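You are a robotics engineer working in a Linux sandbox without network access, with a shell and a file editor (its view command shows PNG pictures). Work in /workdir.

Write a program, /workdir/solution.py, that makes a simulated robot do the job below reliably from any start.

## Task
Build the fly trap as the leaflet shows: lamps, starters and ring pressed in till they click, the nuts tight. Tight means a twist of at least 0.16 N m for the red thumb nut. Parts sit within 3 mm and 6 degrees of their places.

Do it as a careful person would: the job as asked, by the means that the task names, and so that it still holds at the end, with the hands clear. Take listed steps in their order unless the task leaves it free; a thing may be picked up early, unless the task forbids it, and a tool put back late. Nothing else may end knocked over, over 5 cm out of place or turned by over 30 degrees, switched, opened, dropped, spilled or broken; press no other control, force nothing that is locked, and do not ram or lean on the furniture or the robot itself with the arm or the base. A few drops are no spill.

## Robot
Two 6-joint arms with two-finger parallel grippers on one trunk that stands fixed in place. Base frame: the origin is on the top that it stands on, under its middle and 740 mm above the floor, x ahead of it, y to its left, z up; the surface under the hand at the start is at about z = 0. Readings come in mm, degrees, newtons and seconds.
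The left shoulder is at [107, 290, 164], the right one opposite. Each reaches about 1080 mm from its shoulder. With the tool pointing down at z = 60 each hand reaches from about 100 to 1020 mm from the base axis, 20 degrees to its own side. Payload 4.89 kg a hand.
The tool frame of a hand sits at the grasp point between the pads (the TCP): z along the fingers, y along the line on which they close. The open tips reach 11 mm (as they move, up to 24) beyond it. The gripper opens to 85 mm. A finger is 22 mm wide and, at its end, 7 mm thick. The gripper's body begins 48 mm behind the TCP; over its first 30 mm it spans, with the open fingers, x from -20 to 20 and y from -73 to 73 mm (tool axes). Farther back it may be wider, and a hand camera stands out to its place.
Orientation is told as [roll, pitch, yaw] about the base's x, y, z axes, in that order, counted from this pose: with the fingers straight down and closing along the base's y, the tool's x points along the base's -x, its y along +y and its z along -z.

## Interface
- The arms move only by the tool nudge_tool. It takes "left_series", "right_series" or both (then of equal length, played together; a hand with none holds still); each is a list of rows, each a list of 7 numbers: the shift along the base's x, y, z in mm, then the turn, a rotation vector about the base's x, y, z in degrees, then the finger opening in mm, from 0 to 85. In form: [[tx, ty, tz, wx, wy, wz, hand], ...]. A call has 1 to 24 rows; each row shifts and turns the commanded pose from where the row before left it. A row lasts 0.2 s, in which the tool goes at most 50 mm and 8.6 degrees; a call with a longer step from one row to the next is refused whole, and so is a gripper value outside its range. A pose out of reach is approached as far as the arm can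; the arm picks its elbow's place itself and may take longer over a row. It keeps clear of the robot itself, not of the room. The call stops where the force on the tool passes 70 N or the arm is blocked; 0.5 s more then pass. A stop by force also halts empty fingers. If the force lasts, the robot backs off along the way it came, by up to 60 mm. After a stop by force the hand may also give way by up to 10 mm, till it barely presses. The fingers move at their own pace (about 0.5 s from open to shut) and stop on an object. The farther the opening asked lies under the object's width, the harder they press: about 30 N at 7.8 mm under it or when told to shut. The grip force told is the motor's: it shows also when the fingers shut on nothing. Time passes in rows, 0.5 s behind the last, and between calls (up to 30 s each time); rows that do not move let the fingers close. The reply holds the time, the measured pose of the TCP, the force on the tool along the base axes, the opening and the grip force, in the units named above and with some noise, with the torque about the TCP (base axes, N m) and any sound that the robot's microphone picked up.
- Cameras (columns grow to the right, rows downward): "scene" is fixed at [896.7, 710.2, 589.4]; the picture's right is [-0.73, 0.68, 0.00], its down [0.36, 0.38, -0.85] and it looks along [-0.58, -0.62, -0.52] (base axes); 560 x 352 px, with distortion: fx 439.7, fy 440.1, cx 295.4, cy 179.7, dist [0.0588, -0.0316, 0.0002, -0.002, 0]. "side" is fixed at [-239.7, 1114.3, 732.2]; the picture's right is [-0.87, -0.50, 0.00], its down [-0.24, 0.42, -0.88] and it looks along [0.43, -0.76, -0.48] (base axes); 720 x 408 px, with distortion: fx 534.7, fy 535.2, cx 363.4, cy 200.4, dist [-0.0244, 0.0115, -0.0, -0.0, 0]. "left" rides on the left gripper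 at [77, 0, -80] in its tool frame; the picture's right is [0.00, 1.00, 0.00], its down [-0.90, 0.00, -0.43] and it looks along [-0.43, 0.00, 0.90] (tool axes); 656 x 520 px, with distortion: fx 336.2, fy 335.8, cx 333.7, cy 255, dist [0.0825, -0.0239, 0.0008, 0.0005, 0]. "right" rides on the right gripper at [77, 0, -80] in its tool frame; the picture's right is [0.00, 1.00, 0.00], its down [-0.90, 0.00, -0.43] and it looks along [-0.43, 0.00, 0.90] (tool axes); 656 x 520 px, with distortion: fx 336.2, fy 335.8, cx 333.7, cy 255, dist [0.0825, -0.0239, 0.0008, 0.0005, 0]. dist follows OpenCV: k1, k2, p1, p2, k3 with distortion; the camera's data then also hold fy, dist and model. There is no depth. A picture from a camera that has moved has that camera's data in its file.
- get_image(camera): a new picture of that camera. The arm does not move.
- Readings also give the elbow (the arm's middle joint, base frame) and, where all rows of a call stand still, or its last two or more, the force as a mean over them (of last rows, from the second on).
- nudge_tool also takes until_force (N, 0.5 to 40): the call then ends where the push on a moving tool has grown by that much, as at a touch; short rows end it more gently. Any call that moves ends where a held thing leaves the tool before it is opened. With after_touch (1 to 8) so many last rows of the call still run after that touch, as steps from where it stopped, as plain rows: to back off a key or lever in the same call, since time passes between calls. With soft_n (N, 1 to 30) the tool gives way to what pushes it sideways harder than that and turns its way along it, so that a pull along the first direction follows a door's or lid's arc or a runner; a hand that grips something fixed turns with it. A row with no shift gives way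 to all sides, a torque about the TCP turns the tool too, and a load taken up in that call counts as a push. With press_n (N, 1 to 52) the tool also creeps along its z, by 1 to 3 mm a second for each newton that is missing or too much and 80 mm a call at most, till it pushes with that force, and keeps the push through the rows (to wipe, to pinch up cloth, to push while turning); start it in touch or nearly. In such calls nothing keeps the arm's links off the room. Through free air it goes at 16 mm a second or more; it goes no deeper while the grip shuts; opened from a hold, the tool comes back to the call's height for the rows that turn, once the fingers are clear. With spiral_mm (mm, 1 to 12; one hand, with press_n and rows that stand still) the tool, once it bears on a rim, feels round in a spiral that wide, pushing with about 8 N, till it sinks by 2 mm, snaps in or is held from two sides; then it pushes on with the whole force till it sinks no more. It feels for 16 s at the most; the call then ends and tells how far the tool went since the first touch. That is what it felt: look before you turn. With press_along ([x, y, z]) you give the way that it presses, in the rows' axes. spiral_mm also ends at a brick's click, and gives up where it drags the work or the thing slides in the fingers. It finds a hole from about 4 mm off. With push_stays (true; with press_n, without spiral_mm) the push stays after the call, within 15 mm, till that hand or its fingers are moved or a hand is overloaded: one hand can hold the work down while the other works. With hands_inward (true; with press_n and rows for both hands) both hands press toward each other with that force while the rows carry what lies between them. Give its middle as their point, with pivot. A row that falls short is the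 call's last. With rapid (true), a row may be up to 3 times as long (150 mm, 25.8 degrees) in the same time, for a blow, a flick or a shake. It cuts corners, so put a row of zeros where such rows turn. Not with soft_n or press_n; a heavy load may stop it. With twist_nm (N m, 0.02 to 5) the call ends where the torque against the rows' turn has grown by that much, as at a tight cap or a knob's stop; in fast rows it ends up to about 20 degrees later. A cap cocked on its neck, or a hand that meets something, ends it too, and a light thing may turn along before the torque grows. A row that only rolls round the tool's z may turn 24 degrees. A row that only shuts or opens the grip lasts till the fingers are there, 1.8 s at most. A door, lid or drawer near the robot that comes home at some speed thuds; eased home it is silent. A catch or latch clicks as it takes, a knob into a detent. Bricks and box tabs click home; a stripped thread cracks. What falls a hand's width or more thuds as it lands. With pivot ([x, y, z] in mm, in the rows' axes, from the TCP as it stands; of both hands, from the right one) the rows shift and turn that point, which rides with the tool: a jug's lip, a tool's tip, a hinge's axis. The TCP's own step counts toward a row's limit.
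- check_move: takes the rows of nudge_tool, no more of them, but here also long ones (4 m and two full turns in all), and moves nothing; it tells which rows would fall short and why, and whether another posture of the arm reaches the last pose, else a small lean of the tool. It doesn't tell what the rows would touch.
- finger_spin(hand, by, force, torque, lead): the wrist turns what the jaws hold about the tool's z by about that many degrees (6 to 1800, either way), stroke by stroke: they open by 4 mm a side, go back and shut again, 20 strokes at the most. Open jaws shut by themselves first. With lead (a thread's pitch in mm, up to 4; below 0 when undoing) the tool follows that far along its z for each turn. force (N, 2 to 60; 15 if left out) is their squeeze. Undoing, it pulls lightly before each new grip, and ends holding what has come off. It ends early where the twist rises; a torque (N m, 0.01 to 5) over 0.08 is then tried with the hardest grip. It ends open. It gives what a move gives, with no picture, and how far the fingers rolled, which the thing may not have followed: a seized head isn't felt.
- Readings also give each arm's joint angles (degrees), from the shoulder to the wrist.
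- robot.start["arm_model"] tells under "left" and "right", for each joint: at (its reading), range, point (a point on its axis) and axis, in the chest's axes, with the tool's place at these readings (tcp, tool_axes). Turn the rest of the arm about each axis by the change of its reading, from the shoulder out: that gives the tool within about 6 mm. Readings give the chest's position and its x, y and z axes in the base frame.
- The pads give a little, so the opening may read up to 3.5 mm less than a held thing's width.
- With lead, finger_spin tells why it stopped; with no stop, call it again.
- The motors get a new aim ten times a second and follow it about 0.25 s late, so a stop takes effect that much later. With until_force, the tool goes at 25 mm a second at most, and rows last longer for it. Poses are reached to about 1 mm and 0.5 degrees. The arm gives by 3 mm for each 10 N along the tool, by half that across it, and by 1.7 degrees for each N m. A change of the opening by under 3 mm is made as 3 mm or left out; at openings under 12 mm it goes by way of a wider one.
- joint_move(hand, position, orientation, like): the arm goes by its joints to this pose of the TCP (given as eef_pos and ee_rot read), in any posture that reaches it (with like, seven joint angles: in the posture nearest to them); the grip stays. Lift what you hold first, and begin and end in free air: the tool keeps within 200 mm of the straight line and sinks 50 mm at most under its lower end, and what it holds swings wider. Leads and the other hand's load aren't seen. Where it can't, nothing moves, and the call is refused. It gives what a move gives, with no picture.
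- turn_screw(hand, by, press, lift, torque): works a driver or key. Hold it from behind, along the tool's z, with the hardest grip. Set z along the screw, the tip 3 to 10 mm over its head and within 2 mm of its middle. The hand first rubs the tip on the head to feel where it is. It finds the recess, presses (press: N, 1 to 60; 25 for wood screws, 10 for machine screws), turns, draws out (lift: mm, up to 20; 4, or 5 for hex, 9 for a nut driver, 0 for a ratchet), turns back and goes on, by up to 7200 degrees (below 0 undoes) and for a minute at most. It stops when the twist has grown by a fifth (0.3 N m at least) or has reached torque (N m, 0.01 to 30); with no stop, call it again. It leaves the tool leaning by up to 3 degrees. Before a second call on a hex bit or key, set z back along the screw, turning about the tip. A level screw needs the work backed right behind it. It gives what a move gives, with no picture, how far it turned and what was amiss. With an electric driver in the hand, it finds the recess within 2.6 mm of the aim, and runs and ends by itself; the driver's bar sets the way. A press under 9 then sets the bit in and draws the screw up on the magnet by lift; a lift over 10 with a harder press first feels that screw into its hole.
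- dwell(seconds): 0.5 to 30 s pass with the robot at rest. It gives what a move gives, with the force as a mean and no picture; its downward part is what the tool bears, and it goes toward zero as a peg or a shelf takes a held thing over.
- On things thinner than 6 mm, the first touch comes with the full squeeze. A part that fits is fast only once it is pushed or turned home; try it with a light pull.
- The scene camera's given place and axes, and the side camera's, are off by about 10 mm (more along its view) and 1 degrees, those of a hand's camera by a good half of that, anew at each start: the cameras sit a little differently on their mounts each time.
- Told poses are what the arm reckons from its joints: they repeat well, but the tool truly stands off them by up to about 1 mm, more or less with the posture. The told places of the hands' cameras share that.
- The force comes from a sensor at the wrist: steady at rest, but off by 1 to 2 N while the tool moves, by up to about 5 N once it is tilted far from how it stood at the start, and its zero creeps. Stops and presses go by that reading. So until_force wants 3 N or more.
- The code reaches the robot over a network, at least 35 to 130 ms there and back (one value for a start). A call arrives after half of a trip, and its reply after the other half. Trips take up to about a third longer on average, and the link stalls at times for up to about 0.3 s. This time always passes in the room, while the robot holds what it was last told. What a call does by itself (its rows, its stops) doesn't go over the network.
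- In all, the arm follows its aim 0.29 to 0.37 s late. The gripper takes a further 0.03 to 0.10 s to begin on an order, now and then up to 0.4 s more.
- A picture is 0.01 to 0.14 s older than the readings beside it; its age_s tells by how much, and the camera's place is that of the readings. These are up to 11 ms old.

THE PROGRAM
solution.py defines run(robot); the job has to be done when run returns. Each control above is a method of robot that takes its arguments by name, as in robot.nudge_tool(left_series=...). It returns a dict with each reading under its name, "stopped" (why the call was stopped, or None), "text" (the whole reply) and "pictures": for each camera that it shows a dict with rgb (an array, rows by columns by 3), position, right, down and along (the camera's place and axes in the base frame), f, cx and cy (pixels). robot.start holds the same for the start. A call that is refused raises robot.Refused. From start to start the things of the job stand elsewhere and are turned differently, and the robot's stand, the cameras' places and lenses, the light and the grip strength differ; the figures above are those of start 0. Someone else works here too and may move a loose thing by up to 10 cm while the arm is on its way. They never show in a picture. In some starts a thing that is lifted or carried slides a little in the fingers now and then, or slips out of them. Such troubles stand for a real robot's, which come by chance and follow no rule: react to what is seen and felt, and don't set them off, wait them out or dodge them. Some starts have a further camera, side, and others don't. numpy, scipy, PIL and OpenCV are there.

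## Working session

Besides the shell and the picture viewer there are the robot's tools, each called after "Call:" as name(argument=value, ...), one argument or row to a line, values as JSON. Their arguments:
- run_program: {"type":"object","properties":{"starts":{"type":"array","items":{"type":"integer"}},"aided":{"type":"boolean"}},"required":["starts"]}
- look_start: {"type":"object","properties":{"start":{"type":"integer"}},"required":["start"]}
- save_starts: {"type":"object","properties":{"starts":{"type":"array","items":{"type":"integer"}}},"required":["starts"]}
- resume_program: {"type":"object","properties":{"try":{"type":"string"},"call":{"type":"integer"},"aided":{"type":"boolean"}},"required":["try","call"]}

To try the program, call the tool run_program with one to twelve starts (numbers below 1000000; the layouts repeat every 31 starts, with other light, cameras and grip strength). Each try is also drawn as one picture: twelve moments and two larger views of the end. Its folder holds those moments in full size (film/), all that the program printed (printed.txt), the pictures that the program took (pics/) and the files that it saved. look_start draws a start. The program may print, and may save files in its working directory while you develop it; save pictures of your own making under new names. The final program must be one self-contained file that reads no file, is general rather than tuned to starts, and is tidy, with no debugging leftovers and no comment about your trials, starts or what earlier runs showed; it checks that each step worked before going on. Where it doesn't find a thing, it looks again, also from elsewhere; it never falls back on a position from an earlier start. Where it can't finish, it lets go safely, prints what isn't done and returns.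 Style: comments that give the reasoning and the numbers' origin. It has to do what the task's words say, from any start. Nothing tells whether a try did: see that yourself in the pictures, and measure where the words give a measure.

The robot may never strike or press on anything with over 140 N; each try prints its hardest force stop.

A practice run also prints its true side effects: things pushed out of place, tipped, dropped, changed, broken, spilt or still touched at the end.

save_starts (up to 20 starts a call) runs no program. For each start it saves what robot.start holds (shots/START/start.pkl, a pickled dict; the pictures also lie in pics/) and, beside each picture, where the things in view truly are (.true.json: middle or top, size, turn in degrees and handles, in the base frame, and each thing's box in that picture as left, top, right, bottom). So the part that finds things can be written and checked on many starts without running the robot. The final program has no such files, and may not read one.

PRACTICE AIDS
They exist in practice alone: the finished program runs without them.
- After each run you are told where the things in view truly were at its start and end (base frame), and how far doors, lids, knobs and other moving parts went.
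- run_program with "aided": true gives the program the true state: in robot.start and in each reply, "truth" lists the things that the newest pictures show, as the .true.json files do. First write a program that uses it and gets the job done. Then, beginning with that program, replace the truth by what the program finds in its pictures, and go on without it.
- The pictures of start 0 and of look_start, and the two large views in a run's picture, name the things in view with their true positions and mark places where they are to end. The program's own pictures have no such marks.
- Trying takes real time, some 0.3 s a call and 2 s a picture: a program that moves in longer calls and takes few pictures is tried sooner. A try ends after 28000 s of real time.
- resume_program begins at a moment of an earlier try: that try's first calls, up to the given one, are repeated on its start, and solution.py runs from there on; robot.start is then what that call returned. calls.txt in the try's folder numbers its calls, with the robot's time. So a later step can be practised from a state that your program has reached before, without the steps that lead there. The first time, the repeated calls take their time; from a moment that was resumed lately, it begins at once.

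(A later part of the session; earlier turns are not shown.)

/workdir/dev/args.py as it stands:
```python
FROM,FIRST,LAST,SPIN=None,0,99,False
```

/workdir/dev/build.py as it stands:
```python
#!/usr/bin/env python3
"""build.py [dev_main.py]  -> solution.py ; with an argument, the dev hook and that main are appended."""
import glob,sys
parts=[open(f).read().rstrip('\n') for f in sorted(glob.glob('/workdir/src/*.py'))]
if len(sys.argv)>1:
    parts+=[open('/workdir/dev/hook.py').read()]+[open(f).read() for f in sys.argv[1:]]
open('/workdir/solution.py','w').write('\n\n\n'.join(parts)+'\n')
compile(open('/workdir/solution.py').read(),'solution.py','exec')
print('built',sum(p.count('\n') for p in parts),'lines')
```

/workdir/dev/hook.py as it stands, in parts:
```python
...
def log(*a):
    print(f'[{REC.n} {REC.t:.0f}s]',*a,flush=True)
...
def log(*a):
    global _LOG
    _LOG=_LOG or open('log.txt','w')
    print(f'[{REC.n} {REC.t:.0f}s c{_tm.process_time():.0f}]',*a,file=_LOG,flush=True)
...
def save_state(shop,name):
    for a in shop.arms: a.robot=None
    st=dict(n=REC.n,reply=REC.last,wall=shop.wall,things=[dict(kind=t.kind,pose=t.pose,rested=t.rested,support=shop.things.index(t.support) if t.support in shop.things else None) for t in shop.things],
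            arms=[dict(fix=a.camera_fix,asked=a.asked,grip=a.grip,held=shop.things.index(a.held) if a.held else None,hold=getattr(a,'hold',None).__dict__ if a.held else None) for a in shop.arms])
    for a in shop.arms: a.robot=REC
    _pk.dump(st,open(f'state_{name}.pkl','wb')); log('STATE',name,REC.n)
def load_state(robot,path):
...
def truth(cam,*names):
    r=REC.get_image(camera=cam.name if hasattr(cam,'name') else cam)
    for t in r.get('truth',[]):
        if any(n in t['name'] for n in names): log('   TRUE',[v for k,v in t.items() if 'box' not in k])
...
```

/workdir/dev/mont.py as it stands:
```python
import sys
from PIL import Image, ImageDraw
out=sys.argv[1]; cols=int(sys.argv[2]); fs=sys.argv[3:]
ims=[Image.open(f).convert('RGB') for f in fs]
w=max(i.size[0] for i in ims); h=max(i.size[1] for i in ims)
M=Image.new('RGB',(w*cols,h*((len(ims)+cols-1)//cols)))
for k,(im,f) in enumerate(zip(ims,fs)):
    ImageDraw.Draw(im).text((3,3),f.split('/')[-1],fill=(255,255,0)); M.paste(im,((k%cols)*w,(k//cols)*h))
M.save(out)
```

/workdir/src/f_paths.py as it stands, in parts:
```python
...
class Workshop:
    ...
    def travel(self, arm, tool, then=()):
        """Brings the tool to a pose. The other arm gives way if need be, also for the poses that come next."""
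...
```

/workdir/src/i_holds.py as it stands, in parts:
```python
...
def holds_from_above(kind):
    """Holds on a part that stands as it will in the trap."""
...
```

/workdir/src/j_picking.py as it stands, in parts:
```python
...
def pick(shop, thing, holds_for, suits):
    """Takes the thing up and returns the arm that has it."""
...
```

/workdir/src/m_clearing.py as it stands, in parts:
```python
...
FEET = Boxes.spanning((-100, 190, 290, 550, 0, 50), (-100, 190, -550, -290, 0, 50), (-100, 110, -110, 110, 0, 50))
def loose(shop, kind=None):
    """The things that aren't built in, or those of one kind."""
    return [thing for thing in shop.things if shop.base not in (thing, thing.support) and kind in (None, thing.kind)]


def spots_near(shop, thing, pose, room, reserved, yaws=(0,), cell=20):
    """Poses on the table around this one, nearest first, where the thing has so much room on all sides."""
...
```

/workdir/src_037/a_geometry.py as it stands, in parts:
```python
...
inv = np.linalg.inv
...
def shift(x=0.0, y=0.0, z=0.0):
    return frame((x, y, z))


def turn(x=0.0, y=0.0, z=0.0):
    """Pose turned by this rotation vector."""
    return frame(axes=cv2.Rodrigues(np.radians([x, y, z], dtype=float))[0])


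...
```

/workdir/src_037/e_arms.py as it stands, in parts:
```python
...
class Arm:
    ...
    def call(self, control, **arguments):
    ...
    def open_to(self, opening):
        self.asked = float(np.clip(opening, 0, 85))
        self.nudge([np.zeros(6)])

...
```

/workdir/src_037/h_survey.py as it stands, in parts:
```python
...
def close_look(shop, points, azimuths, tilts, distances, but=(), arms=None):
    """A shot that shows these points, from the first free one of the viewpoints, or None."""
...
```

```bash
cd /workdir && for r in 026_start8 026_start11 026_start4 030_start36 030_start37 037_start64 037_start45 037_start63; do echo "== $r"; grep -v "fit_\|STATE\|stop on\|twist" runs/$r/log.txt | grep -B3 -A5 "slipped out" | cut -c1-190 | head -32; done
```

```text
== 026_start8
[97 123s c14]   picked left 14.0 cost 0.0 F [ 0.   0.5 -0.4]
[99 125s c14]   > left nudge_tool ['stopped in row 6 (left hand): the held thing left the tool; the comman']
[99 125s c14] build_in:2225 / put_in:1975 / wrapper:2415 / hover:1849 / travel:1068 / go:1048 / follow:797 / nudge:787
[99 125s c14] PRINT tray: the tray slipped out of the fingers
[106 135s c14]   found tray [161.48  34.98  10.07] [0. 0. 1.]
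[114 146s c14]   picked right 14.0 cost 0.0 F [ 1.3  0.5 -0.7]
[119 157s c14]   hover right watched True [-119.78   -0.21   27.64    0.1     0.02   -0.23]
[138 181s c16]   seat out 1.1
[138 181s c16] SEAT 0 tray put_back real 273
--
[479 703s c40] SEAT 9 post build_in real 1087
[487 716s c41]   > left nudge_tool ['stopped in row 6 (left hand): the held thing left the tool; the comman']
[487 716s c41] build_in:2222 / take:2183 / wrapper:2415 / pick:1607 / glide:804 / follow:797 / nudge:787
[487 716s c41] PRINT post: the post slipped out of the fingers
[493 725s c41]   found post [345.83 455.3   72.05] [-0. -0.  1.]
[501 734s c41]   picked left 20.0 cost 0.0 F [ 0.7  0.1 -0.8]
[507 746s c41]   hover left watched True [-52.09 -92.68 191.8    0.1    0.08 -89.91]
[527 772s c42]   seat out 0.2
[527 772s c42] SEAT 10 wide grille build_in real 1192
== 026_start11
[890 1370s c82]   picked right 43.9 cost 0.0 F [ 0.  -1.3 -1.9]
[894 1374s c82]   > right nudge_tool ['stopped in row 5 (right hand): the held thing left the tool; the comma']
[894 1374s c82] build_in:2225 / put_in:1975 / wrapper:2415 / hover:1849 / travel:1075 / go:1048 / follow:797 / nudge:787
[894 1374s c82] PRINT roof: the roof slipped out of the fingers
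[899 1381s c82]   found roof [ 437.81 -294.36   11.43] [-0. -0.  1.]
[907 1394s c83]   picked right 43.9 cost 0.0 F [ 0.1 -1.  -1.8]
[911 1404s c83]   hover right watched True [  0.17  -0.12 191.82  -0.    -0.2   -0.18]
[930 1426s c85]   seat out 0.0
[930 1426s c85] SEAT 15 nut build_in real 2208
== 026_start4
[477 714s c46] SEAT 10 wide grille build_in real 1216
[486 729s c46]   > left nudge_tool ['stopped in row 6 (left hand): the held thing left the tool; the comman']
[486 729s c46] build_in:2222 / take:2183 / wrapper:2415 / pick:1607 / glide:804 / follow:797 / nudge:787
[486 729s c46] PRINT wide grille: the wide grille slipped out of the fingers
[491 735s c46]   found wide grille [536.97 333.35  59.24] [0. 0. 1.]
[499 747s c46]   picked left 4.0 cost 0.0 F [ 0.3  0.2 -0.6]
[506 763s c46]   hover left watched True [ 52.94   0.91 174.66   0.13  -0.27 179.78]
[525 790s c49]   seat out -0.3
[525 790s c49] SEAT 11 wide grille build_in real 1349
== 030_start36
[621 952s c66] SEAT 12 narrow grille build_in real 1724
[629 966s c66]   > left nudge_tool ['stopped in row 7 (left hand): the held thing left the tool; the comman']
[629 966s c66] build_in:2324 / take:2282 / wrapper:2518 / pick:1662 / glide:807 / follow:800 / nudge:790
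[629 966s c66] PRINT narrow grille: the narrow grille slipped out of the fingers
[635 975s c66]   found narrow grille [446.21 237.28  59.81] [0. 0. 1.]
[644 988s c66]   picked left 4.1 cost 0.0 F [-0.7 -0.3 -1. ]
[650 998s c66]   hover left watched True [ -0.14  93.63 187.11  -0.    -0.04 -90.07]
[669 1026s c69]   seat out -0.3
[669 1026s c69] SEAT 13 narrow grille build_in real 1829
== 030_start37
[636 986s c66] SEAT 12 narrow grille build_in real 1871
[645 1003s c67]   > left nudge_tool ['stopped in row 7 (left hand): the held thing left the tool; the comman']
[645 1003s c67] build_in:2324 / take:2282 / wrapper:2518 / pick:1662 / glide:807 / follow:800 / nudge:790
[645 1003s c67] PRINT narrow grille: the narrow grille slipped out of the fingers
[651 1011s c67]   found narrow grille [519.19 300.71  60.28] [-0.  0.  1.]
[660 1024s c67]   picked left 4.0 cost 0.0 F [-0.5 -1.   0.2]
[667 1038s c68]   hover left watched True [ -1.14  92.77 186.61   0.13   0.21  89.99]
[686 1066s c71]   seat out -0.3
[686 1066s c71] SEAT 13 narrow grille build_in real 2030
--
[844 1637s c89]   picked left 23.1 cost 1.0 F [-1.  -0.3  0.9]
[846 1641s c89]   > left nudge_tool ['heard: thud', 'stopped in row 14 (left hand): the held thing left the tool; the comma']
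[846 1641s c89] build_in:2327 / put_in:2038 / wrapper:2518 / hover:1911 / travel:1080 / go:1056 / follow:800 / nudge:790
[846 1641s c89] PRINT nut: the nut slipped out of the fingers
[853 1652s c89]   found nut [ 163.65 -401.11   11.6 ] [-1.  0. -0.]
[864 1669s c90]   picked left 23.1 cost 1.0 F [-0.7  0.9  0.8]
[869 1680s c90]   hover left watched True [-52.81  93.26 203.24   0.09  -0.28 -60.3 ]
[888 1763s c91]   > left finger_spin ['fingers rolled: 1060.0', 'strokes: 7', 1060.0, np.float64(-0.03), np.float64(191.0)]
[889 1824s c91]   > left finger_spin ['fingers rolled: 900.0', 'strokes: 6', 900.0, np.float64(-0.01), np.float64(187.9)]
== 037_start64
[186 275s c31] SEAT 1 lamp build_in real 371
[196 293s c32]   > left nudge_tool ['stopped in row 6 (left hand): the held thing left the tool; the comman']
[196 293s c32] build_in:2359 / take:2312 / wrapper:2552 / pick:1668 / glide:810 / follow:803 / nudge:793
[196 293s c32] PRINT lamp: the lamp slipped out of the fingers
[202 301s c32]   found lamp [479.71 550.37   8.3 ] [-1.   -0.   -0.05]
[211 313s c32]   picked left 27.4 cost 2.0 F [-0.7  0.5  0.3]
[227 345s c34]   handed to right 11.5
[234 357s c35]   hover right watched True [  -8.46   26.63   82.73    0.08    0.53 -179.8 ]
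[247 378s c38]   > right nudge_tool ['heard: snap', 'stopped in row 11 (right hand): touch']
== 037_start45
[765 1510s c80]   picked left 24.0 cost 0.0 F [-0.6  0.2  0.2]
[767 1512s c80]   > left nudge_tool ['heard: thud', 'stopped in row 10 (left hand): the held thing left the tool; the comma']
[767 1512s c80] build_in:2362 / put_in:2052 / wrapper:2552 / hover:1920 / travel:1083 / go:1059 / follow:803 / nudge:793
[767 1512s c80] PRINT nut: the nut slipped out of the fingers
[774 1523s c80]   found nut [ 155.69 -176.67    7.5 ] [ 0. -0.  1.]
[785 1541s c82]   picked left 24.0 cost 0.0 F [0.  0.6 0.1]
[790 1552s c82]   hover left watched True [-52.69  93.39 208.18  -0.43  -0.07  29.95]
[802 1624s c83]   > left finger_spin ['fingers rolled: 1050.0', 'strokes: 7', 1050.0, np.float64(-0.01), np.float64(190.1)]
[803 1686s c83]   > left finger_spin ['fingers rolled: 900.0', 'strokes: 6', 900.0, np.float64(0.0), np.float64(187.9)]
== 037_start63
[721 1159s c80]   picked left 23.7 cost 0.0 F [ 0.1 -0.3  0.2]
[723 1162s c80]   > left nudge_tool ['heard: thud', 'stopped in row 11 (left hand): the held thing left the tool; the comma']
[723 1162s c80] build_in:2362 / put_in:2052 / wrapper:2552 / hover:1920 / travel:1083 / go:1059 / follow:803 / nudge:793
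[723 1162s c80] PRINT nut: the nut slipped out of the fingers
[731 1174s c80]   found nut [ 241.04 -281.31    7.5 ] [0. 0. 1.]
[743 1196s c82]   picked left 23.7 cost 0.0 F [ 0.6 -0.5 -0.3]
[749 1208s c83]   hover left watched True [ 53.35  92.46 207.71   0.15   0.24  29.83]
[761 1285s c85]   > left finger_spin ['fingers rolled: 1050.0', 'strokes: 7', 1050.0, np.float64(0.0), np.float64(190.8)]
[762 1345s c85]   > left finger_spin ['fingers rolled: 900.0', 'strokes: 6', 900.0, np.float64(0.01), np.float64(188.7)]
```

```bash
cd /workdir && grep -n "SEAT 6\|picked" runs/037_start46/log.txt | sed -n 8,14p; ls runs/037_start46/c03[7-9]*.png; sed -n 1,75p src/b_edges.py; cat src/h_survey.py
```

```text
154:[373 580s c43] SEAT 6 post build_in real 813
158:[382 594s c43]   picked left 20.0 cost 0.0 F [ 0.1 -0.1 -1.4]
177:[414 646s c47]   picked left 20.0 cost 0.0 F [ 0.1 -1.3 -1.5]
196:[448 699s c51]   picked left 20.0 cost 0.0 F [ 0.2 -0.7 -1.2]
215:[480 749s c53]   picked left 20.0 cost 0.0 F [-0.4 -0.7 -1.3]
234:[517 814s c58]   picked left 3.6 cost 0.0 F [-0.4 -0.5 -1.1]
253:[551 868s c61]   picked left 3.6 cost 0.0 F [ 0.1 -1.1 -1.1]
runs/037_start46/c0371_left.png
runs/037_start46/c0373_right.png
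runs/037_start46/c0378_left.png
runs/037_start46/c0388_left.png
runs/037_start46/c0390_right.png
runs/037_start46/c0393_left.png
runs/037_start46/c0395_right.png
# ----------------------------------------------------------------------------
# Shapes and their edges in a picture
# ----------------------------------------------------------------------------
# A tint weighs R, G, B (the table reads 1, 1, 1) so that the inside of an edge scores higher than the
# outside. A fourth entry of 1 accepts an edge of either sense, where the background can be anything.
DARK = (-0.33, -0.34, -0.33, 0)
BRIGHT = (0.33, 0.34, 0.33, 0)
GREY = (0.33, 0.34, 0.33, 1)
GREEN = (-1.0, 1.3, -0.3, 0)
RED = (0.7, -0.7, 0.0, 0)
ORANGE = (0.7, -0.2, -0.5, 0)
YELLOW = (-0.3, 0.8, -0.5, 0)
BLUE = (-0.8, -0.2, 1.0, 0)


def along_polygon(corners, step):
    """Points about `step` apart on a closed polygon, with the way that it runs there."""
    ways = np.roll(corners, -1, 0) - corners
    lengths = norm(ways, axis=1)
    ends = np.cumsum(lengths)
    count = max(8, int(ends[-1] / step))
    at = (np.arange(count) + 0.5) * ends[-1] / count
    side = np.searchsorted(ends, at)
    tangents = unit(ways[side])
    return corners[side] + tangents * (at - ends[side] + lengths[side])[:, None], tangents


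class Hull:
    """The outline of a convex piece. `own` lists the shape's boxes that the piece itself fills."""

    def __init__(self, points, tint, own=()):
        self.points, self.tint, self.own = np.asarray(points, float), tint, own

    def edges(self, eye, step):
        middle = self.points.mean(0)
        ahead = unit(middle - eye)
        right = unit(np.cross(ahead, np.eye(3)[abs(ahead).argmin()]))
        seen = (self.points - eye) @ np.array([right, np.cross(ahead, right), ahead]).T
        if seen[:, 2].min() < 5:
            return np.zeros((3, 0, 3))
        rim = cv2.convexHull((seen[:, :2] / seen[:, 2:] * 1000).astype(np.float32), returnPoints=False).ravel()
        points, tangents = along_polygon(self.points[rim], step)
        # Stretches that run almost along the line of sight shrink to a dot in the picture.
        normals = np.cross(tangents, unit(points - eye))
        keep = norm(normals, axis=1) > 0.35
        normals = unit(normals) * np.sign(((points - middle) * normals).sum(1))[:, None]
        return points[keep], tangents[keep], normals[keep]


class Tube:
    """Both outlines of a round bar or ring, given points on its middle line."""

    def __init__(self, line, radius, tint, own=()):
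        self.line, self.radius, self.tint, self.own = np.asarray(line, float), radius, tint, own

    def edges(self, eye, step):
        tangents = unit(np.gradient(self.line, axis=0))
        normals = np.cross(tangents, unit(self.line - eye))
        keep = norm(normals, axis=1) > 0.2
        keep[np.arange(len(keep)) % max(1, round(step / norm(self.line[1] - self.line[0]))) > 0] = False
        line, tangents, normals = self.line[keep], tangents[keep], unit(normals[keep])
        normals = np.vstack([normals, -normals])
        return np.vstack([line, line]) + normals * self.radius, np.vstack([tangents, tangents]), normals


class Mark:
    """A closed, flat outline on a face: a hole's rim or a print. It runs anticlockwise as seen from outside."""

    def __init__(self, corners, tint, own=()):
        self.corners, self.tint, self.own = np.asarray(corners, float), tint, own
        self.facing = unit(np.cross(self.corners, np.roll(self.corners, -1, 0)).sum(0))

    def edges(self, eye, step):
        points, tangents = along_polygon(self.corners, step)
        keep = unit(eye - points) @ self.facing > 0.2
# ----------------------------------------------------------------------------
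# The survey of the table, and the cameras' calibration on the base
# ----------------------------------------------------------------------------
# Large things come first: once they are known, they can't be mistaken for the small ones.
KIT = {"roof": 1, "easel": 1, "panel rack": 1, "post rack": 1, "tray": 1, "lamp": 2, "starter": 2, "nut": 4,
       "block": 1, "ring": 1}
UNCALIBRATED = (20, 20, 15, 1.5, 1.5, 15)    # a mount is off by up to 15 mm and 1 degree


def eye_on(target, azimuth, tilt, distance):
    """A camera pose that looks at the target, toward this heading and `tilt` degrees off straight down."""
    return frame(target) @ turn(z=azimuth) @ turn(y=-tilt) @ DOWN @ turn(z=90) @ shift(z=-distance)


def view(shop, arm, eye):
    """A shot from this camera pose, or None where the arm can't get there."""
    tool = arm.tool_for_eye(eye)
    if shop.space(arm, other_gives_way=True).gap(Posture.reaching(arm.sign, tool), arm.body(85)) < TRAVEL_GAP:
        return None
    if not arm.held:
        arm.asked = 85.0    # open fingers leave the middle of the picture free
    try:
        shop.travel(arm, tool)
    except NoWay:
        return None
    return arm.look()


def measure_table(shop, shot):
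    """The table's left edge stands out against the dark floor; the wall runs along its right edge."""
    ys = np.arange(380, 950, 2.0)
    floor = vote_map([shot], "dark", Boxes(), np.arange(60, 460, 8.0), ys, 0).mean(0)
    edge = np.cumsum(floor).argmin()
    if floor[edge:edge + 30].mean() > 0.3:
        shop.wall = min(shop.wall, ys[edge] - TABLE_WIDTH + 12)
        return True
    return False


def calibrate(shop, arm):
    """Finds how the camera sits on its mount. Seen from all round, the base's many edges only stay in one place
    if the mount is right; the hand's own finger pads tie the camera to the tool."""
    base, deck = shop.base, apply(shop.base.pose, (0, 0, DECK))
    shots, sightings = [], []
    for aside, azimuth, tilt, distance in (((0, 0), 0, 0, 290), ((40, 0), 0, 38, 290), ((0, 0), -75, 20, 290),
                                           ((0, 90), -20, 10, 330), ((0, -90), 20, 20, 330), ((0, 0), 90, 22, 290)):
        target = deck + [aside[0], arm.sign * aside[1], 0]
        shot = view(shop, arm, eye_on(target, arm.sign * azimuth, tilt, distance))
        if shot is None:
            continue
        seen = inv(shot.eye) @ base.pose
        pivot = apply(seen, (0, 0, DECK))
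        fit = Fit([(shot, base.shape, lambda v: moved_about(pivot, v) @ seen, shot.robot.at(inv(shot.eye)))],
                  (20, 20, 20, 2, 2, 2), {0: (24, 1.2), 1: (24, 1.2), 2: (20, 4)})
        if fit.share > 0.75:
            shots.append(shot)
            sightings.append(moved_about(pivot, fit.values) @ seen)
    if len(shots) < 4:
        raise Trouble(f"the {arm.name} camera did not see the base often enough to be calibrated")

    def placed(values):
        return moved_about(deck, (*values[6:9], 0, 0, values[9])) @ level

    def seen_in(shot):
        return lambda values: inv(shot.tool @ MOUNT @ displaced(values[:6])) @ placed(values)

    def misfit(values):
        corners = rectangle(60, 100, DECK)
        return np.ravel([apply(seen_in(s)(values), corners) - apply(seen, corners) for s, seen in zip(shots, sightings)])

    level = shift(*base.pose[:2, 3]) @ turn(z=heading(base.pose[:3, 0]))
    jobs = [(shot, base.shape, seen_in(shot), shot.robot.at(inv(shot.eye))) for shot in shots]
    jobs += [(shot, pads_shape(shot.opening), lambda v: inv(MOUNT @ displaced(v[:6])), Boxes()) for shot in shots[:2]]
    fit = Fit(jobs, (15, 15, 15, 2, 2, 2, 30, 30, 1.0, 5), start=least_squares(misfit, np.zeros(10)).x)
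    if min(fit.shares[:len(shots)]) < 0.7:
        raise Trouble(f"the {arm.name} camera's views of the base disagree")
    arm.camera_fix, base.pose = fit.values[:6], placed(fit.values)
    return shots


def lookouts(shop):
    """Camera poses that between them show the whole table, the most telling first.
    The later ones peer in between the arms' feet, and behind the racks and the base."""
    middle = shop.wall + TABLE_WIDTH / 2
    for arm, x, y, azimuth, tilt in (
            (shop.left, 480, middle + 290, 0, 0), (shop.right, 330, middle - 300, 0, 0),
            (shop.left, 200, 250, -60, 0), (shop.right, 200, -250, 60, 0), (shop.left, 620, middle + 100, 0, 20),
            (shop.right, 130, 250, 90, 25), (shop.left, 130, -250, -90, 25), (shop.left, 480, middle + 500, 0, 0),
            (shop.left, 380, middle - 450, -70, 25), (shop.right, 420, middle - 420, -30, 15),
            (shop.left, 330, middle + 200, -90, 0), (shop.right, 330, middle, 90, 0)):
        yield arm, eye_on((x, y, 0), azimuth, tilt, 500)


def first_look(shop):
    """Measures the table, finds the base and calibrates both cameras; returns all the shots taken."""
    for arm in shop.arms:
        arm.glide(shift(z=max(5.0, 380 - arm.tool[2, 3])) @ arm.tool, FAST)
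    shots = []
    for y in (420, 560, 300):
        shots.append(view(shop, shop.left, eye_on((300, y, 0), 0, 0, 540)))
        if shots[-1] and measure_table(shop, shots[-1]):
            break
    middle = shop.wall + TABLE_WIDTH / 2
    for x, y in ((340, 40), (340, 220), (480, 40), (340, -150)):
        shots.append(view(shop, shop.left, eye_on((x, middle + y, 0), 0, 0, 520)))
        found = shots[-1] and find("base", 1, shots[-1:], [], shop.table(), UNCALIBRATED)
        if found:
            shop.base = found[0]
            break
    else:
        raise Trouble("the base is nowhere to be seen")
    shop.things.append(shop.base)
    shots = [shot for shot in shots if shot] + calibrate(shop, shop.left) + calibrate(shop, shop.right)
    for shot in shots:
        shot.eye = shot.tool @ MOUNT @ displaced(shot.arm.camera_fix)
    return shots


def survey(shop):
    """Finds everything on the table, taking further views for as long as something is missing."""
    shop.things = []
    shots = first_look(shop)
    missing = dict(KIT)
    for count, (arm, eye) in enumerate(lookouts(shop)):
        shot = view(shop, arm, eye)
        shots += [shot] * bool(shot)
        if count == 0 or not shot:
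            continue
        for kind in KIT:
            if missing[kind]:
                found = find(kind, missing[kind], shots, shop.things, shop.table())
                missing[kind] -= len(found)
                for thing in found:
                    (first, _), *load = RACKS.get(kind, [(kind, STANDING)])
                    board = Thing(first, thing.pose)
                    shop.things += [board] + [Thing(part, thing.pose @ pose, board) for part, pose in load]
        if not any(missing.values()):
            break
    if any(missing[kind] for kind in ("easel", *RACKS)):
        raise Trouble("the racks and the leaflet were not all found, so the arms can't be moved safely")
    shop.unseen = Boxes()


def close_look(shop, points, azimuths, tilts, distances, but=(), arms=None):
    """A shot that shows these points, from the first free one of the viewpoints, or None."""
    points = np.array(points, float)
    target, blinds = points.mean(0), shop.blinds(but).grown(-0.5)
    arms = arms or sorted((arm for arm in shop.arms if not arm.held), key=lambda arm: -arm.sign * target[1])
    ranks = itertools.product(*(enumerate(choices) for choices in (azimuths, tilts, distances)))
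    for (_, azimuth), (_, tilt), (_, distance) in sorted(ranks, key=lambda trio: sum(rank for rank, _ in trio)):
        eye = eye_on(target, azimuth, tilt, distance)
        if blinds.hide(eye[:3, 3], points).any(0).mean() < 0.2:
            for arm in arms:
                shot = view(shop, arm, eye)
                if shot and shot.robot.hide(shot.eye[:3, 3], points).any(0).mean() < 0.2:
                    return shot
    return None
```

```bash
cd /workdir && cat > dev/x_post.py <<'E'
def run(robot):
    shop=load_state(robot,'037_start46/state_before6.pkl')
    try:
        posts=loose(shop,'post')
        for t,h,lean in ((posts[0],90,6),(posts[3],150,3)):
            arm=pick(shop,t,lambda t:holds_from_above('post'),lambda a,h:True)
            spot=next(spots_near(shop,t,shift(z=-16)@t.rested,70,FEET))
            tool=shift(z=h)@spot@inv(arm.grip)@turn(x=lean)
            shop.travel(arm,tool)
            arm.held=None; arm.open_to(60); arm.call('dwell',seconds=2)
            x,y=spot[:2,3]
            t.pose=spot
            for az,tilt in ((0,10),(90,10),(-90,25)):
                sh=close_look(shop,[(x,y,60)],[az,az+45,az-45],(tilt,),(380,460),[t])
                log('shot',sh and sh.n)
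                if sh: truth(sh.arm,'post')
            t.pose=spot
        save_state(shop,'made')
    except Exception: log(_tb.format_exc()[-900:])
E
python dev/build.py dev/args.py dev/main.py dev/x_post.py; cat dev/dv.py
```

```text
built 2681 lines
# loads the solution's modules into one namespace + debug helpers
import glob,pickle,json,os,sys
import numpy as np
np.set_printoptions(precision=2,suppress=True,linewidth=170)
for _f in sorted(glob.glob('/workdir/src/*.py')): exec(compile(open(_f).read(),_f,'exec'))
def _told(p):
    return frame(p['position'],Rotation.from_matrix(np.stack([p['right'],p['down'],p['along']],1)).as_matrix())
def _tool(r,h): return frame(r[h+'_eef_pos'],Rotation.from_euler('xyz',r[h+'_ee_rot'],degrees=True).as_matrix()@np.diag([-1.,1,-1]))
def loadshot(f,fix=np.zeros(6)):
    r=pickle.load(open(f,'rb')); h,p=list(r['pictures'].items())[0]
    M=shift(77,0,-80)@turn(y=-25.5)@turn(z=90); tool=frame(r[h+'_eef_pos'],_told(p)[:3,:3]@M[:3,:3].T)
    s=Shot(p,tool@M@displaced(fix),tool,r[h+'_opening']); s.told=tool@M; s.side=h; return s
def orth(s,pose,ur,vr,k=6,grid=10,gain=110):
    U,V=np.meshgrid(np.arange(ur[0],ur[1],1/k),np.arange(vr[0],vr[1],1/k))
    im=np.clip(s.colours(s.project(apply(pose,np.stack([U,V,0*U],-1))))*gain,0,255).astype(np.uint8)[...,::-1].copy(); ov=im.copy()
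    for a in np.arange(np.ceil(ur[0]/grid)*grid,ur[1],grid):
        x=int(round((a-ur[0])*k)); cv2.line(ov,(x,0),(x,im.shape[0]),(0,255,255),1)
        for m in (im,ov): cv2.putText(m,'%g'%a,(x+1,10),0,0.35,(0,255,0))
    for a in np.arange(np.ceil(vr[0]/grid)*grid,vr[1],grid):
        y=int(round((a-vr[0])*k)); cv2.line(ov,(0,y),(im.shape[1],y),(0,255,255),1)
        for m in (im,ov): cv2.putText(m,'%g'%a,(1,y-1),0,0.35,(0,255,0))
    return cv2.addWeighted(im,0.7,ov,0.3,0)
def overlay(fit,k=0,zoom=3,crop=True,pad=25):
    t=fit.trace(2.0)[k]; at,w=t.edges(1.3); s=t.shot
    im=np.clip(s.rgb*110,0,255).astype(np.uint8)[...,::-1]
    a=np.zeros(2,int); b=np.array([s.width,s.height])
    if crop and len(t.start): a=np.maximum(t.start.min(0)-pad,0).astype(int); b=np.minimum(t.start.max(0)+pad,b).astype(int)
    im=cv2.resize(im[a[1]:b[1],a[0]:b[0]],None,fx=zoom,fy=zoom,interpolation=cv2.INTER_CUBIC)
    for p,o,ww in zip(t.start,at,w):
        q=((p-a+0.5)*zoom-0.5)*8
        cv2.circle(im,(int(q[0]),int(q[1])),8,(0,255,0) if abs(o)<1 and ww>0.25 else (0,0,255),-1,cv2.LINE_AA,3)
    return im
def sheet(ims,out,W=1600):
    x=y=h=0; P=[]
    for im in ims:
        if x+im.shape[1]>W and x: x=0;y+=h;h=0
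        P.append((x,y)); x+=im.shape[1]+2; h=max(h,im.shape[0]+2)
    M=np.zeros((y+h,max(p[0]+i.shape[1] for p,i in zip(P,ims)),3),np.uint8)
    for (x,y),im in zip(P,ims): M[y:y+im.shape[0],x:x+im.shape[1]]=im
    cv2.imwrite(out,M)
def calls(run):
    f=open(f'{run}/calls.pkl','rb'); out=[]
    while True:
        try: out.append(pickle.load(f))
        except EOFError: return out
def picture(run,n,C=None):
    C=C or calls(run); h,p=list(C[n][2]['pictures'].items())[0]; p=dict(p)
    p['rgb']=cv2.imread(f'{run}/c{n:04d}_{h}.png')[...,::-1].copy(); return h,p
def survey_shots(run):
    C=calls(run); out=[]
    for n,h,tool,op,m,hv,ax in pickle.load(open(f'{run}/shots.pkl','rb')):
        s=Shot(picture(run,n,C)[1],tool@MOUNT,tool,op); s.robot=Boxes(m,hv,ax); s.side=h; s.n=n; out.append(s)
    return out
def calibrated(run):
    S=survey_shots(run); fx=pickle.load(open(f'{run}/fix.pkl','rb'))
    for s in S: s.eye=s.tool@MOUNT@displaced(fx[s.side])
    return S,fx
class Fake:
    """Kinematics-only robot for planning offline."""
    class Refused(Exception): pass
    def __init__(s,reply):
        s.start=dict(reply); s.start['text']=''; s.rows=0
    def check_move(s,**kw):
        for h in ('left','right'):
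            if h+'_series' in kw:
                t=_tool(s.start,h)
                for row in kw[h+'_series']:
                    t=stepped(t,np.array(row[:6]))
                    if foot_room(t,s.start[h+'_opening'])<94: return {'text':"would fall short: robot's body"}
        return {'text':'every row is in reach'}
    def nudge_tool(s,**kw):
        r=s.start
        for h,sg in (('left',1),('right',-1)):
            if h+'_series' in kw:
                t=_tool(r,h)
                for row in kw[h+'_series']: t=stepped(t,np.array(row[:6])); s.rows+=1
                p=Posture.reaching(sg,t)
                r[h+'_eef_pos']=t[:3,3]; r[h+'_ee_rot']=Rotation.from_matrix((t@DOWN)[:3,:3]).as_euler('xyz',degrees=True)
                if p: r[h+'_joint angles']=np.insert(p.joints,2,0)
                r[h+'_opening']=max(row[6],getattr(s,h+'_width',0))
        r['stopped']=None
        return r
def offline(run,name,n=None):
    st=pickle.load(open(f'/workdir/runs/{run}/state_{name}.pkl','rb'))
    if 'reply' in st and n is None: reply=st['reply']
    else:
        C=calls(f'/workdir/runs/{run}'); reply=[c[2] for c in C[:n or st['n']] if 'left_eef_pos' in c[2]][-1]
    shop=Workshop(Fake(reply)); shop.wall=st['wall']; shop.unseen=Boxes()
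    for d in st['things']:
        t=Thing(d['kind'],d['pose']); t.__dict__.update(d); shop.things.append(t)
    shop.base=[t for t in shop.things if t.kind=='base'][0]
    for t in shop.things: t.support=shop.base if getattr(t,'on_base',None) is not None else None if t.support is None else shop.things[t.support]
    for a,d in zip(shop.arms,st['arms']):
        a.camera_fix,a.asked,a.grip=d['fix'],d['asked'],d['grip']
        if d['held'] is not None: a.held=shop.things[d['held']]; a.hold=Hold.__new__(Hold); a.hold.__dict__.update(d['hold'])
    return shop
def run_shots(run,state=None):
    """Calibrated shots of a run by call number (works for resumed runs too)."""
    run='/workdir/runs/'+run; C=calls(run)
    st=pickle.load(open(sorted(glob.glob(run+'/state_*.pkl'))[0],'rb')); fix=dict(zip(('left','right'),[a['fix'] for a in st['arms']]))
    L=pickle.load(open(f'{run}/shots.pkl','rb'))
    off=min(int(os.path.basename(f)[1:5]) for f in glob.glob(run+'/c[0-9]*.png'))-[k for k,c in enumerate(C) if c[2].get('pictures') and k][0]
    class Lazy(dict):
        def __missing__(s,m):
            n,h,tool,op,mm,hv,ax=[l for l in L if l[0]==m][0]
            p=dict(C[n-off][2]['pictures'][h]); p['rgb']=cv2.imread(f'{run}/c{n:04d}_{h}.png')[...,::-1].copy()
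            t=Shot(p,tool@MOUNT@displaced(fix[h]),tool,op); t.robot=Boxes(mm,hv,ax); t.n=n; t.side=h; s[m]=t; return t
    S=Lazy(); S.numbers=[l[0] for l in L]; S.reply=lambda n: C[n-off][2]
    return S
```

Call:
resume_program(
  try="037_start46",
  call=373,
  aided=true,
)

```text
start 46: the program ran to its end; ended at 658 s after 59 calls; force stops 0; side effects: none; picture: runs/040_start46/film.png
truly, at the start (base frame, mm): wide grille middle [556.0, 250.0, 59.0], turned -93.0 degrees; narrow grille middle [488.0, 315.0, 59.0], turned -93.0 degrees; wide grille middle [592.0, 248.0, 59.0], turned -93.0 degrees; narrow grille middle [481.0, 193.0, 59.0], turned -93.0 degrees; yellow trap card middle [520.0, 252.0, 59.0], turned -93.0 degrees; grooved post middle [354.0, 462.0, 72.0], turned -76.0 degrees; grooved post middle [363.0, 427.0, 72.0], turned -76.0 degrees; grooved post middle [372.0, 392.0, 72.0], turned -76.0 degrees; grooved post middle [380.0, 357.0, 72.0], turned -76.0 degrees; fly trap roof middle [451.0, -205.0, 12.0], turned -90.0 degrees; orange catch tray middle [202.0, 180.0, 10.0], turned 106.0 degrees; blue lamp middle [265.0, 561.0, 8.0], turned 126.0 degrees; lamp starter middle [251.0, 321.0, 11.0], turned 59.0 degrees; blue lamp middle [551.0, 59.0, 8.0], turned -129.0 degrees; lamp starter middle [248.0, 28.0, 11.0], turned 84.0 degrees; red thumb nut middle [138.0, -327.0, 8.0], turned 140.0 degrees
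truly, at the end (base frame, mm): wide grille middle [556.0, 250.0, 59.0], turned -93.0 degrees; narrow grille middle [488.0, 315.0, 59.0], turned -93.0 degrees; wide grille middle [592.0, 248.0, 59.0], turned -93.0 degrees; narrow grille middle [481.0, 193.0, 59.0], turned -93.0 degrees; yellow trap card middle [403.0, 50.0, 86.0], turned 90.0 degrees; grooved post middle [358.0, 563.0, 56.0], turned -73.0 degrees; grooved post middle [363.0, 427.0, 72.0], turned -76.0 degrees; grooved post middle [372.0, 392.0, 72.0], turned -76.0 degrees; grooved post middle [335.0, 291.0, 20.0], turned -76.0 degrees; fly trap roof middle [451.0, -205.0, 12.0], turned -90.0 degrees; orange catch tray middle [331.0, 50.0, 16.0], turned -90.0 degrees; blue lamp middle [367.0, 23.0, 86.0], turned -90.0 degrees; lamp starter middle [367.0, 116.0, 55.0], turned 1.0 degrees; blue lamp middle [367.0, 77.0, 86.0], turned -90.0 degrees; lamp starter middle [367.0, -16.0, 55.0], turned 38.0 degrees; red thumb nut middle [138.0, -327.0, 8.0], turned 140.0 degrees
```

```bash
cd /workdir && grep -v "fit_\|STATE" runs/040_start46/log.txt | cut -c1-250; python dev/mont.py tmp/m.png 3 $(grep " shot " runs/040_start46/log.txt | awk '{printf "runs/040_start46/c%04d_*.png ", $NF}')
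```

```text
[382 594s c1]   picked left 20.0 cost 0.0 F [ 0.5 -0.4 -1.4]
[385 597s c1]   > left nudge_tool ['heard: thud']
[391 605s c1] shot 391
[392 605s c1]    TRUE ['grooved post', [354.0, 462.0, 72.0], [20.0, 20.0, 112.0], -76.0, 0, [16.0, 128.0]]
[392 605s c1]    TRUE ['grooved post', [363.0, 427.0, 72.0], [20.0, 20.0, 112.0], -76.0, 0, [16.0, 128.0]]
[392 605s c1]    TRUE ['grooved post', [372.0, 392.0, 72.0], [20.0, 20.0, 112.0], -76.0, 0, [16.0, 128.0]]
[392 605s c1]    TRUE ['grooved post', [335.0, 291.0, 20.0], [20.0, 20.0, 112.0], -76.0, 80, [-1.0, 40.0]]
[396 610s c1] shot 396
[397 610s c1]    TRUE ['grooved post', [354.0, 462.0, 72.0], [20.0, 20.0, 112.0], -76.0, 0, [16.0, 128.0]]
[397 610s c1]    TRUE ['grooved post', [363.0, 427.0, 72.0], [20.0, 20.0, 112.0], -76.0, 0, [16.0, 128.0]]
[397 610s c1]    TRUE ['grooved post', [372.0, 392.0, 72.0], [20.0, 20.0, 112.0], -76.0, 0, [16.0, 128.0]]
[397 610s c1]    TRUE ['grooved post', [335.0, 291.0, 20.0], [20.0, 20.0, 112.0], -76.0, 80, [-1.0, 40.0]]
[401 617s c1] shot 401
[402 617s c1]    TRUE ['grooved post', [354.0, 462.0, 72.0], [20.0, 20.0, 112.0], -76.0, 0, [16.0, 128.0]]
[402 617s c1]    TRUE ['grooved post', [363.0, 427.0, 72.0], [20.0, 20.0, 112.0], -76.0, 0, [16.0, 128.0]]
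[402 617s c1]    TRUE ['grooved post', [372.0, 392.0, 72.0], [20.0, 20.0, 112.0], -76.0, 0, [16.0, 128.0]]
[402 617s c1]    TRUE ['grooved post', [335.0, 291.0, 20.0], [20.0, 20.0, 112.0], -76.0, 80, [-1.0, 40.0]]
[412 634s c1]   picked left 20.0 cost 0.0 F [-0.3 -0.3 -1.5]
[415 637s c2]   > left nudge_tool ['heard: thud']
[421 646s c2] shot 421
[422 646s c2]    TRUE ['grooved post', [358.0, 563.0, 56.0], [20.0, 20.0, 112.0], -73.0, 0, [0.0, 112.0]]
[422 646s c2]    TRUE ['grooved post', [363.0, 427.0, 72.0], [20.0, 20.0, 112.0], -76.0, 0, [16.0, 128.0]]
[422 646s c2]    TRUE ['grooved post', [372.0, 392.0, 72.0], [20.0, 20.0, 112.0], -76.0, 0, [16.0, 128.0]]
[422 646s c2]    TRUE ['grooved post', [335.0, 291.0, 20.0], [20.0, 20.0, 112.0], -76.0, 80, [-1.0, 40.0]]
[426 650s c2] shot 426
[427 650s c2]    TRUE ['grooved post', [358.0, 563.0, 56.0], [20.0, 20.0, 112.0], -73.0, 0, [0.0, 112.0]]
[427 650s c2]    TRUE ['grooved post', [363.0, 427.0, 72.0], [20.0, 20.0, 112.0], -76.0, 0, [16.0, 128.0]]
[427 650s c2]    TRUE ['grooved post', [372.0, 392.0, 72.0], [20.0, 20.0, 112.0], -76.0, 0, [16.0, 128.0]]
[427 650s c2]    TRUE ['grooved post', [335.0, 291.0, 20.0], [20.0, 20.0, 112.0], -76.0, 80, [-1.0, 40.0]]
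[431 658s c2] shot 431
[432 658s c2]    TRUE ['grooved post', [358.0, 563.0, 56.0], [20.0, 20.0, 112.0], -73.0, 0, [0.0, 112.0]]
[432 658s c2]    TRUE ['grooved post', [363.0, 427.0, 72.0], [20.0, 20.0, 112.0], -76.0, 0, [16.0, 128.0]]
[432 658s c2]    TRUE ['grooved post', [372.0, 392.0, 72.0], [20.0, 20.0, 112.0], -76.0, 0, [16.0, 128.0]]
[432 658s c2]    TRUE ['grooved post', [335.0, 291.0, 20.0], [20.0, 20.0, 112.0], -76.0, 80, [-1.0, 40.0]]
```

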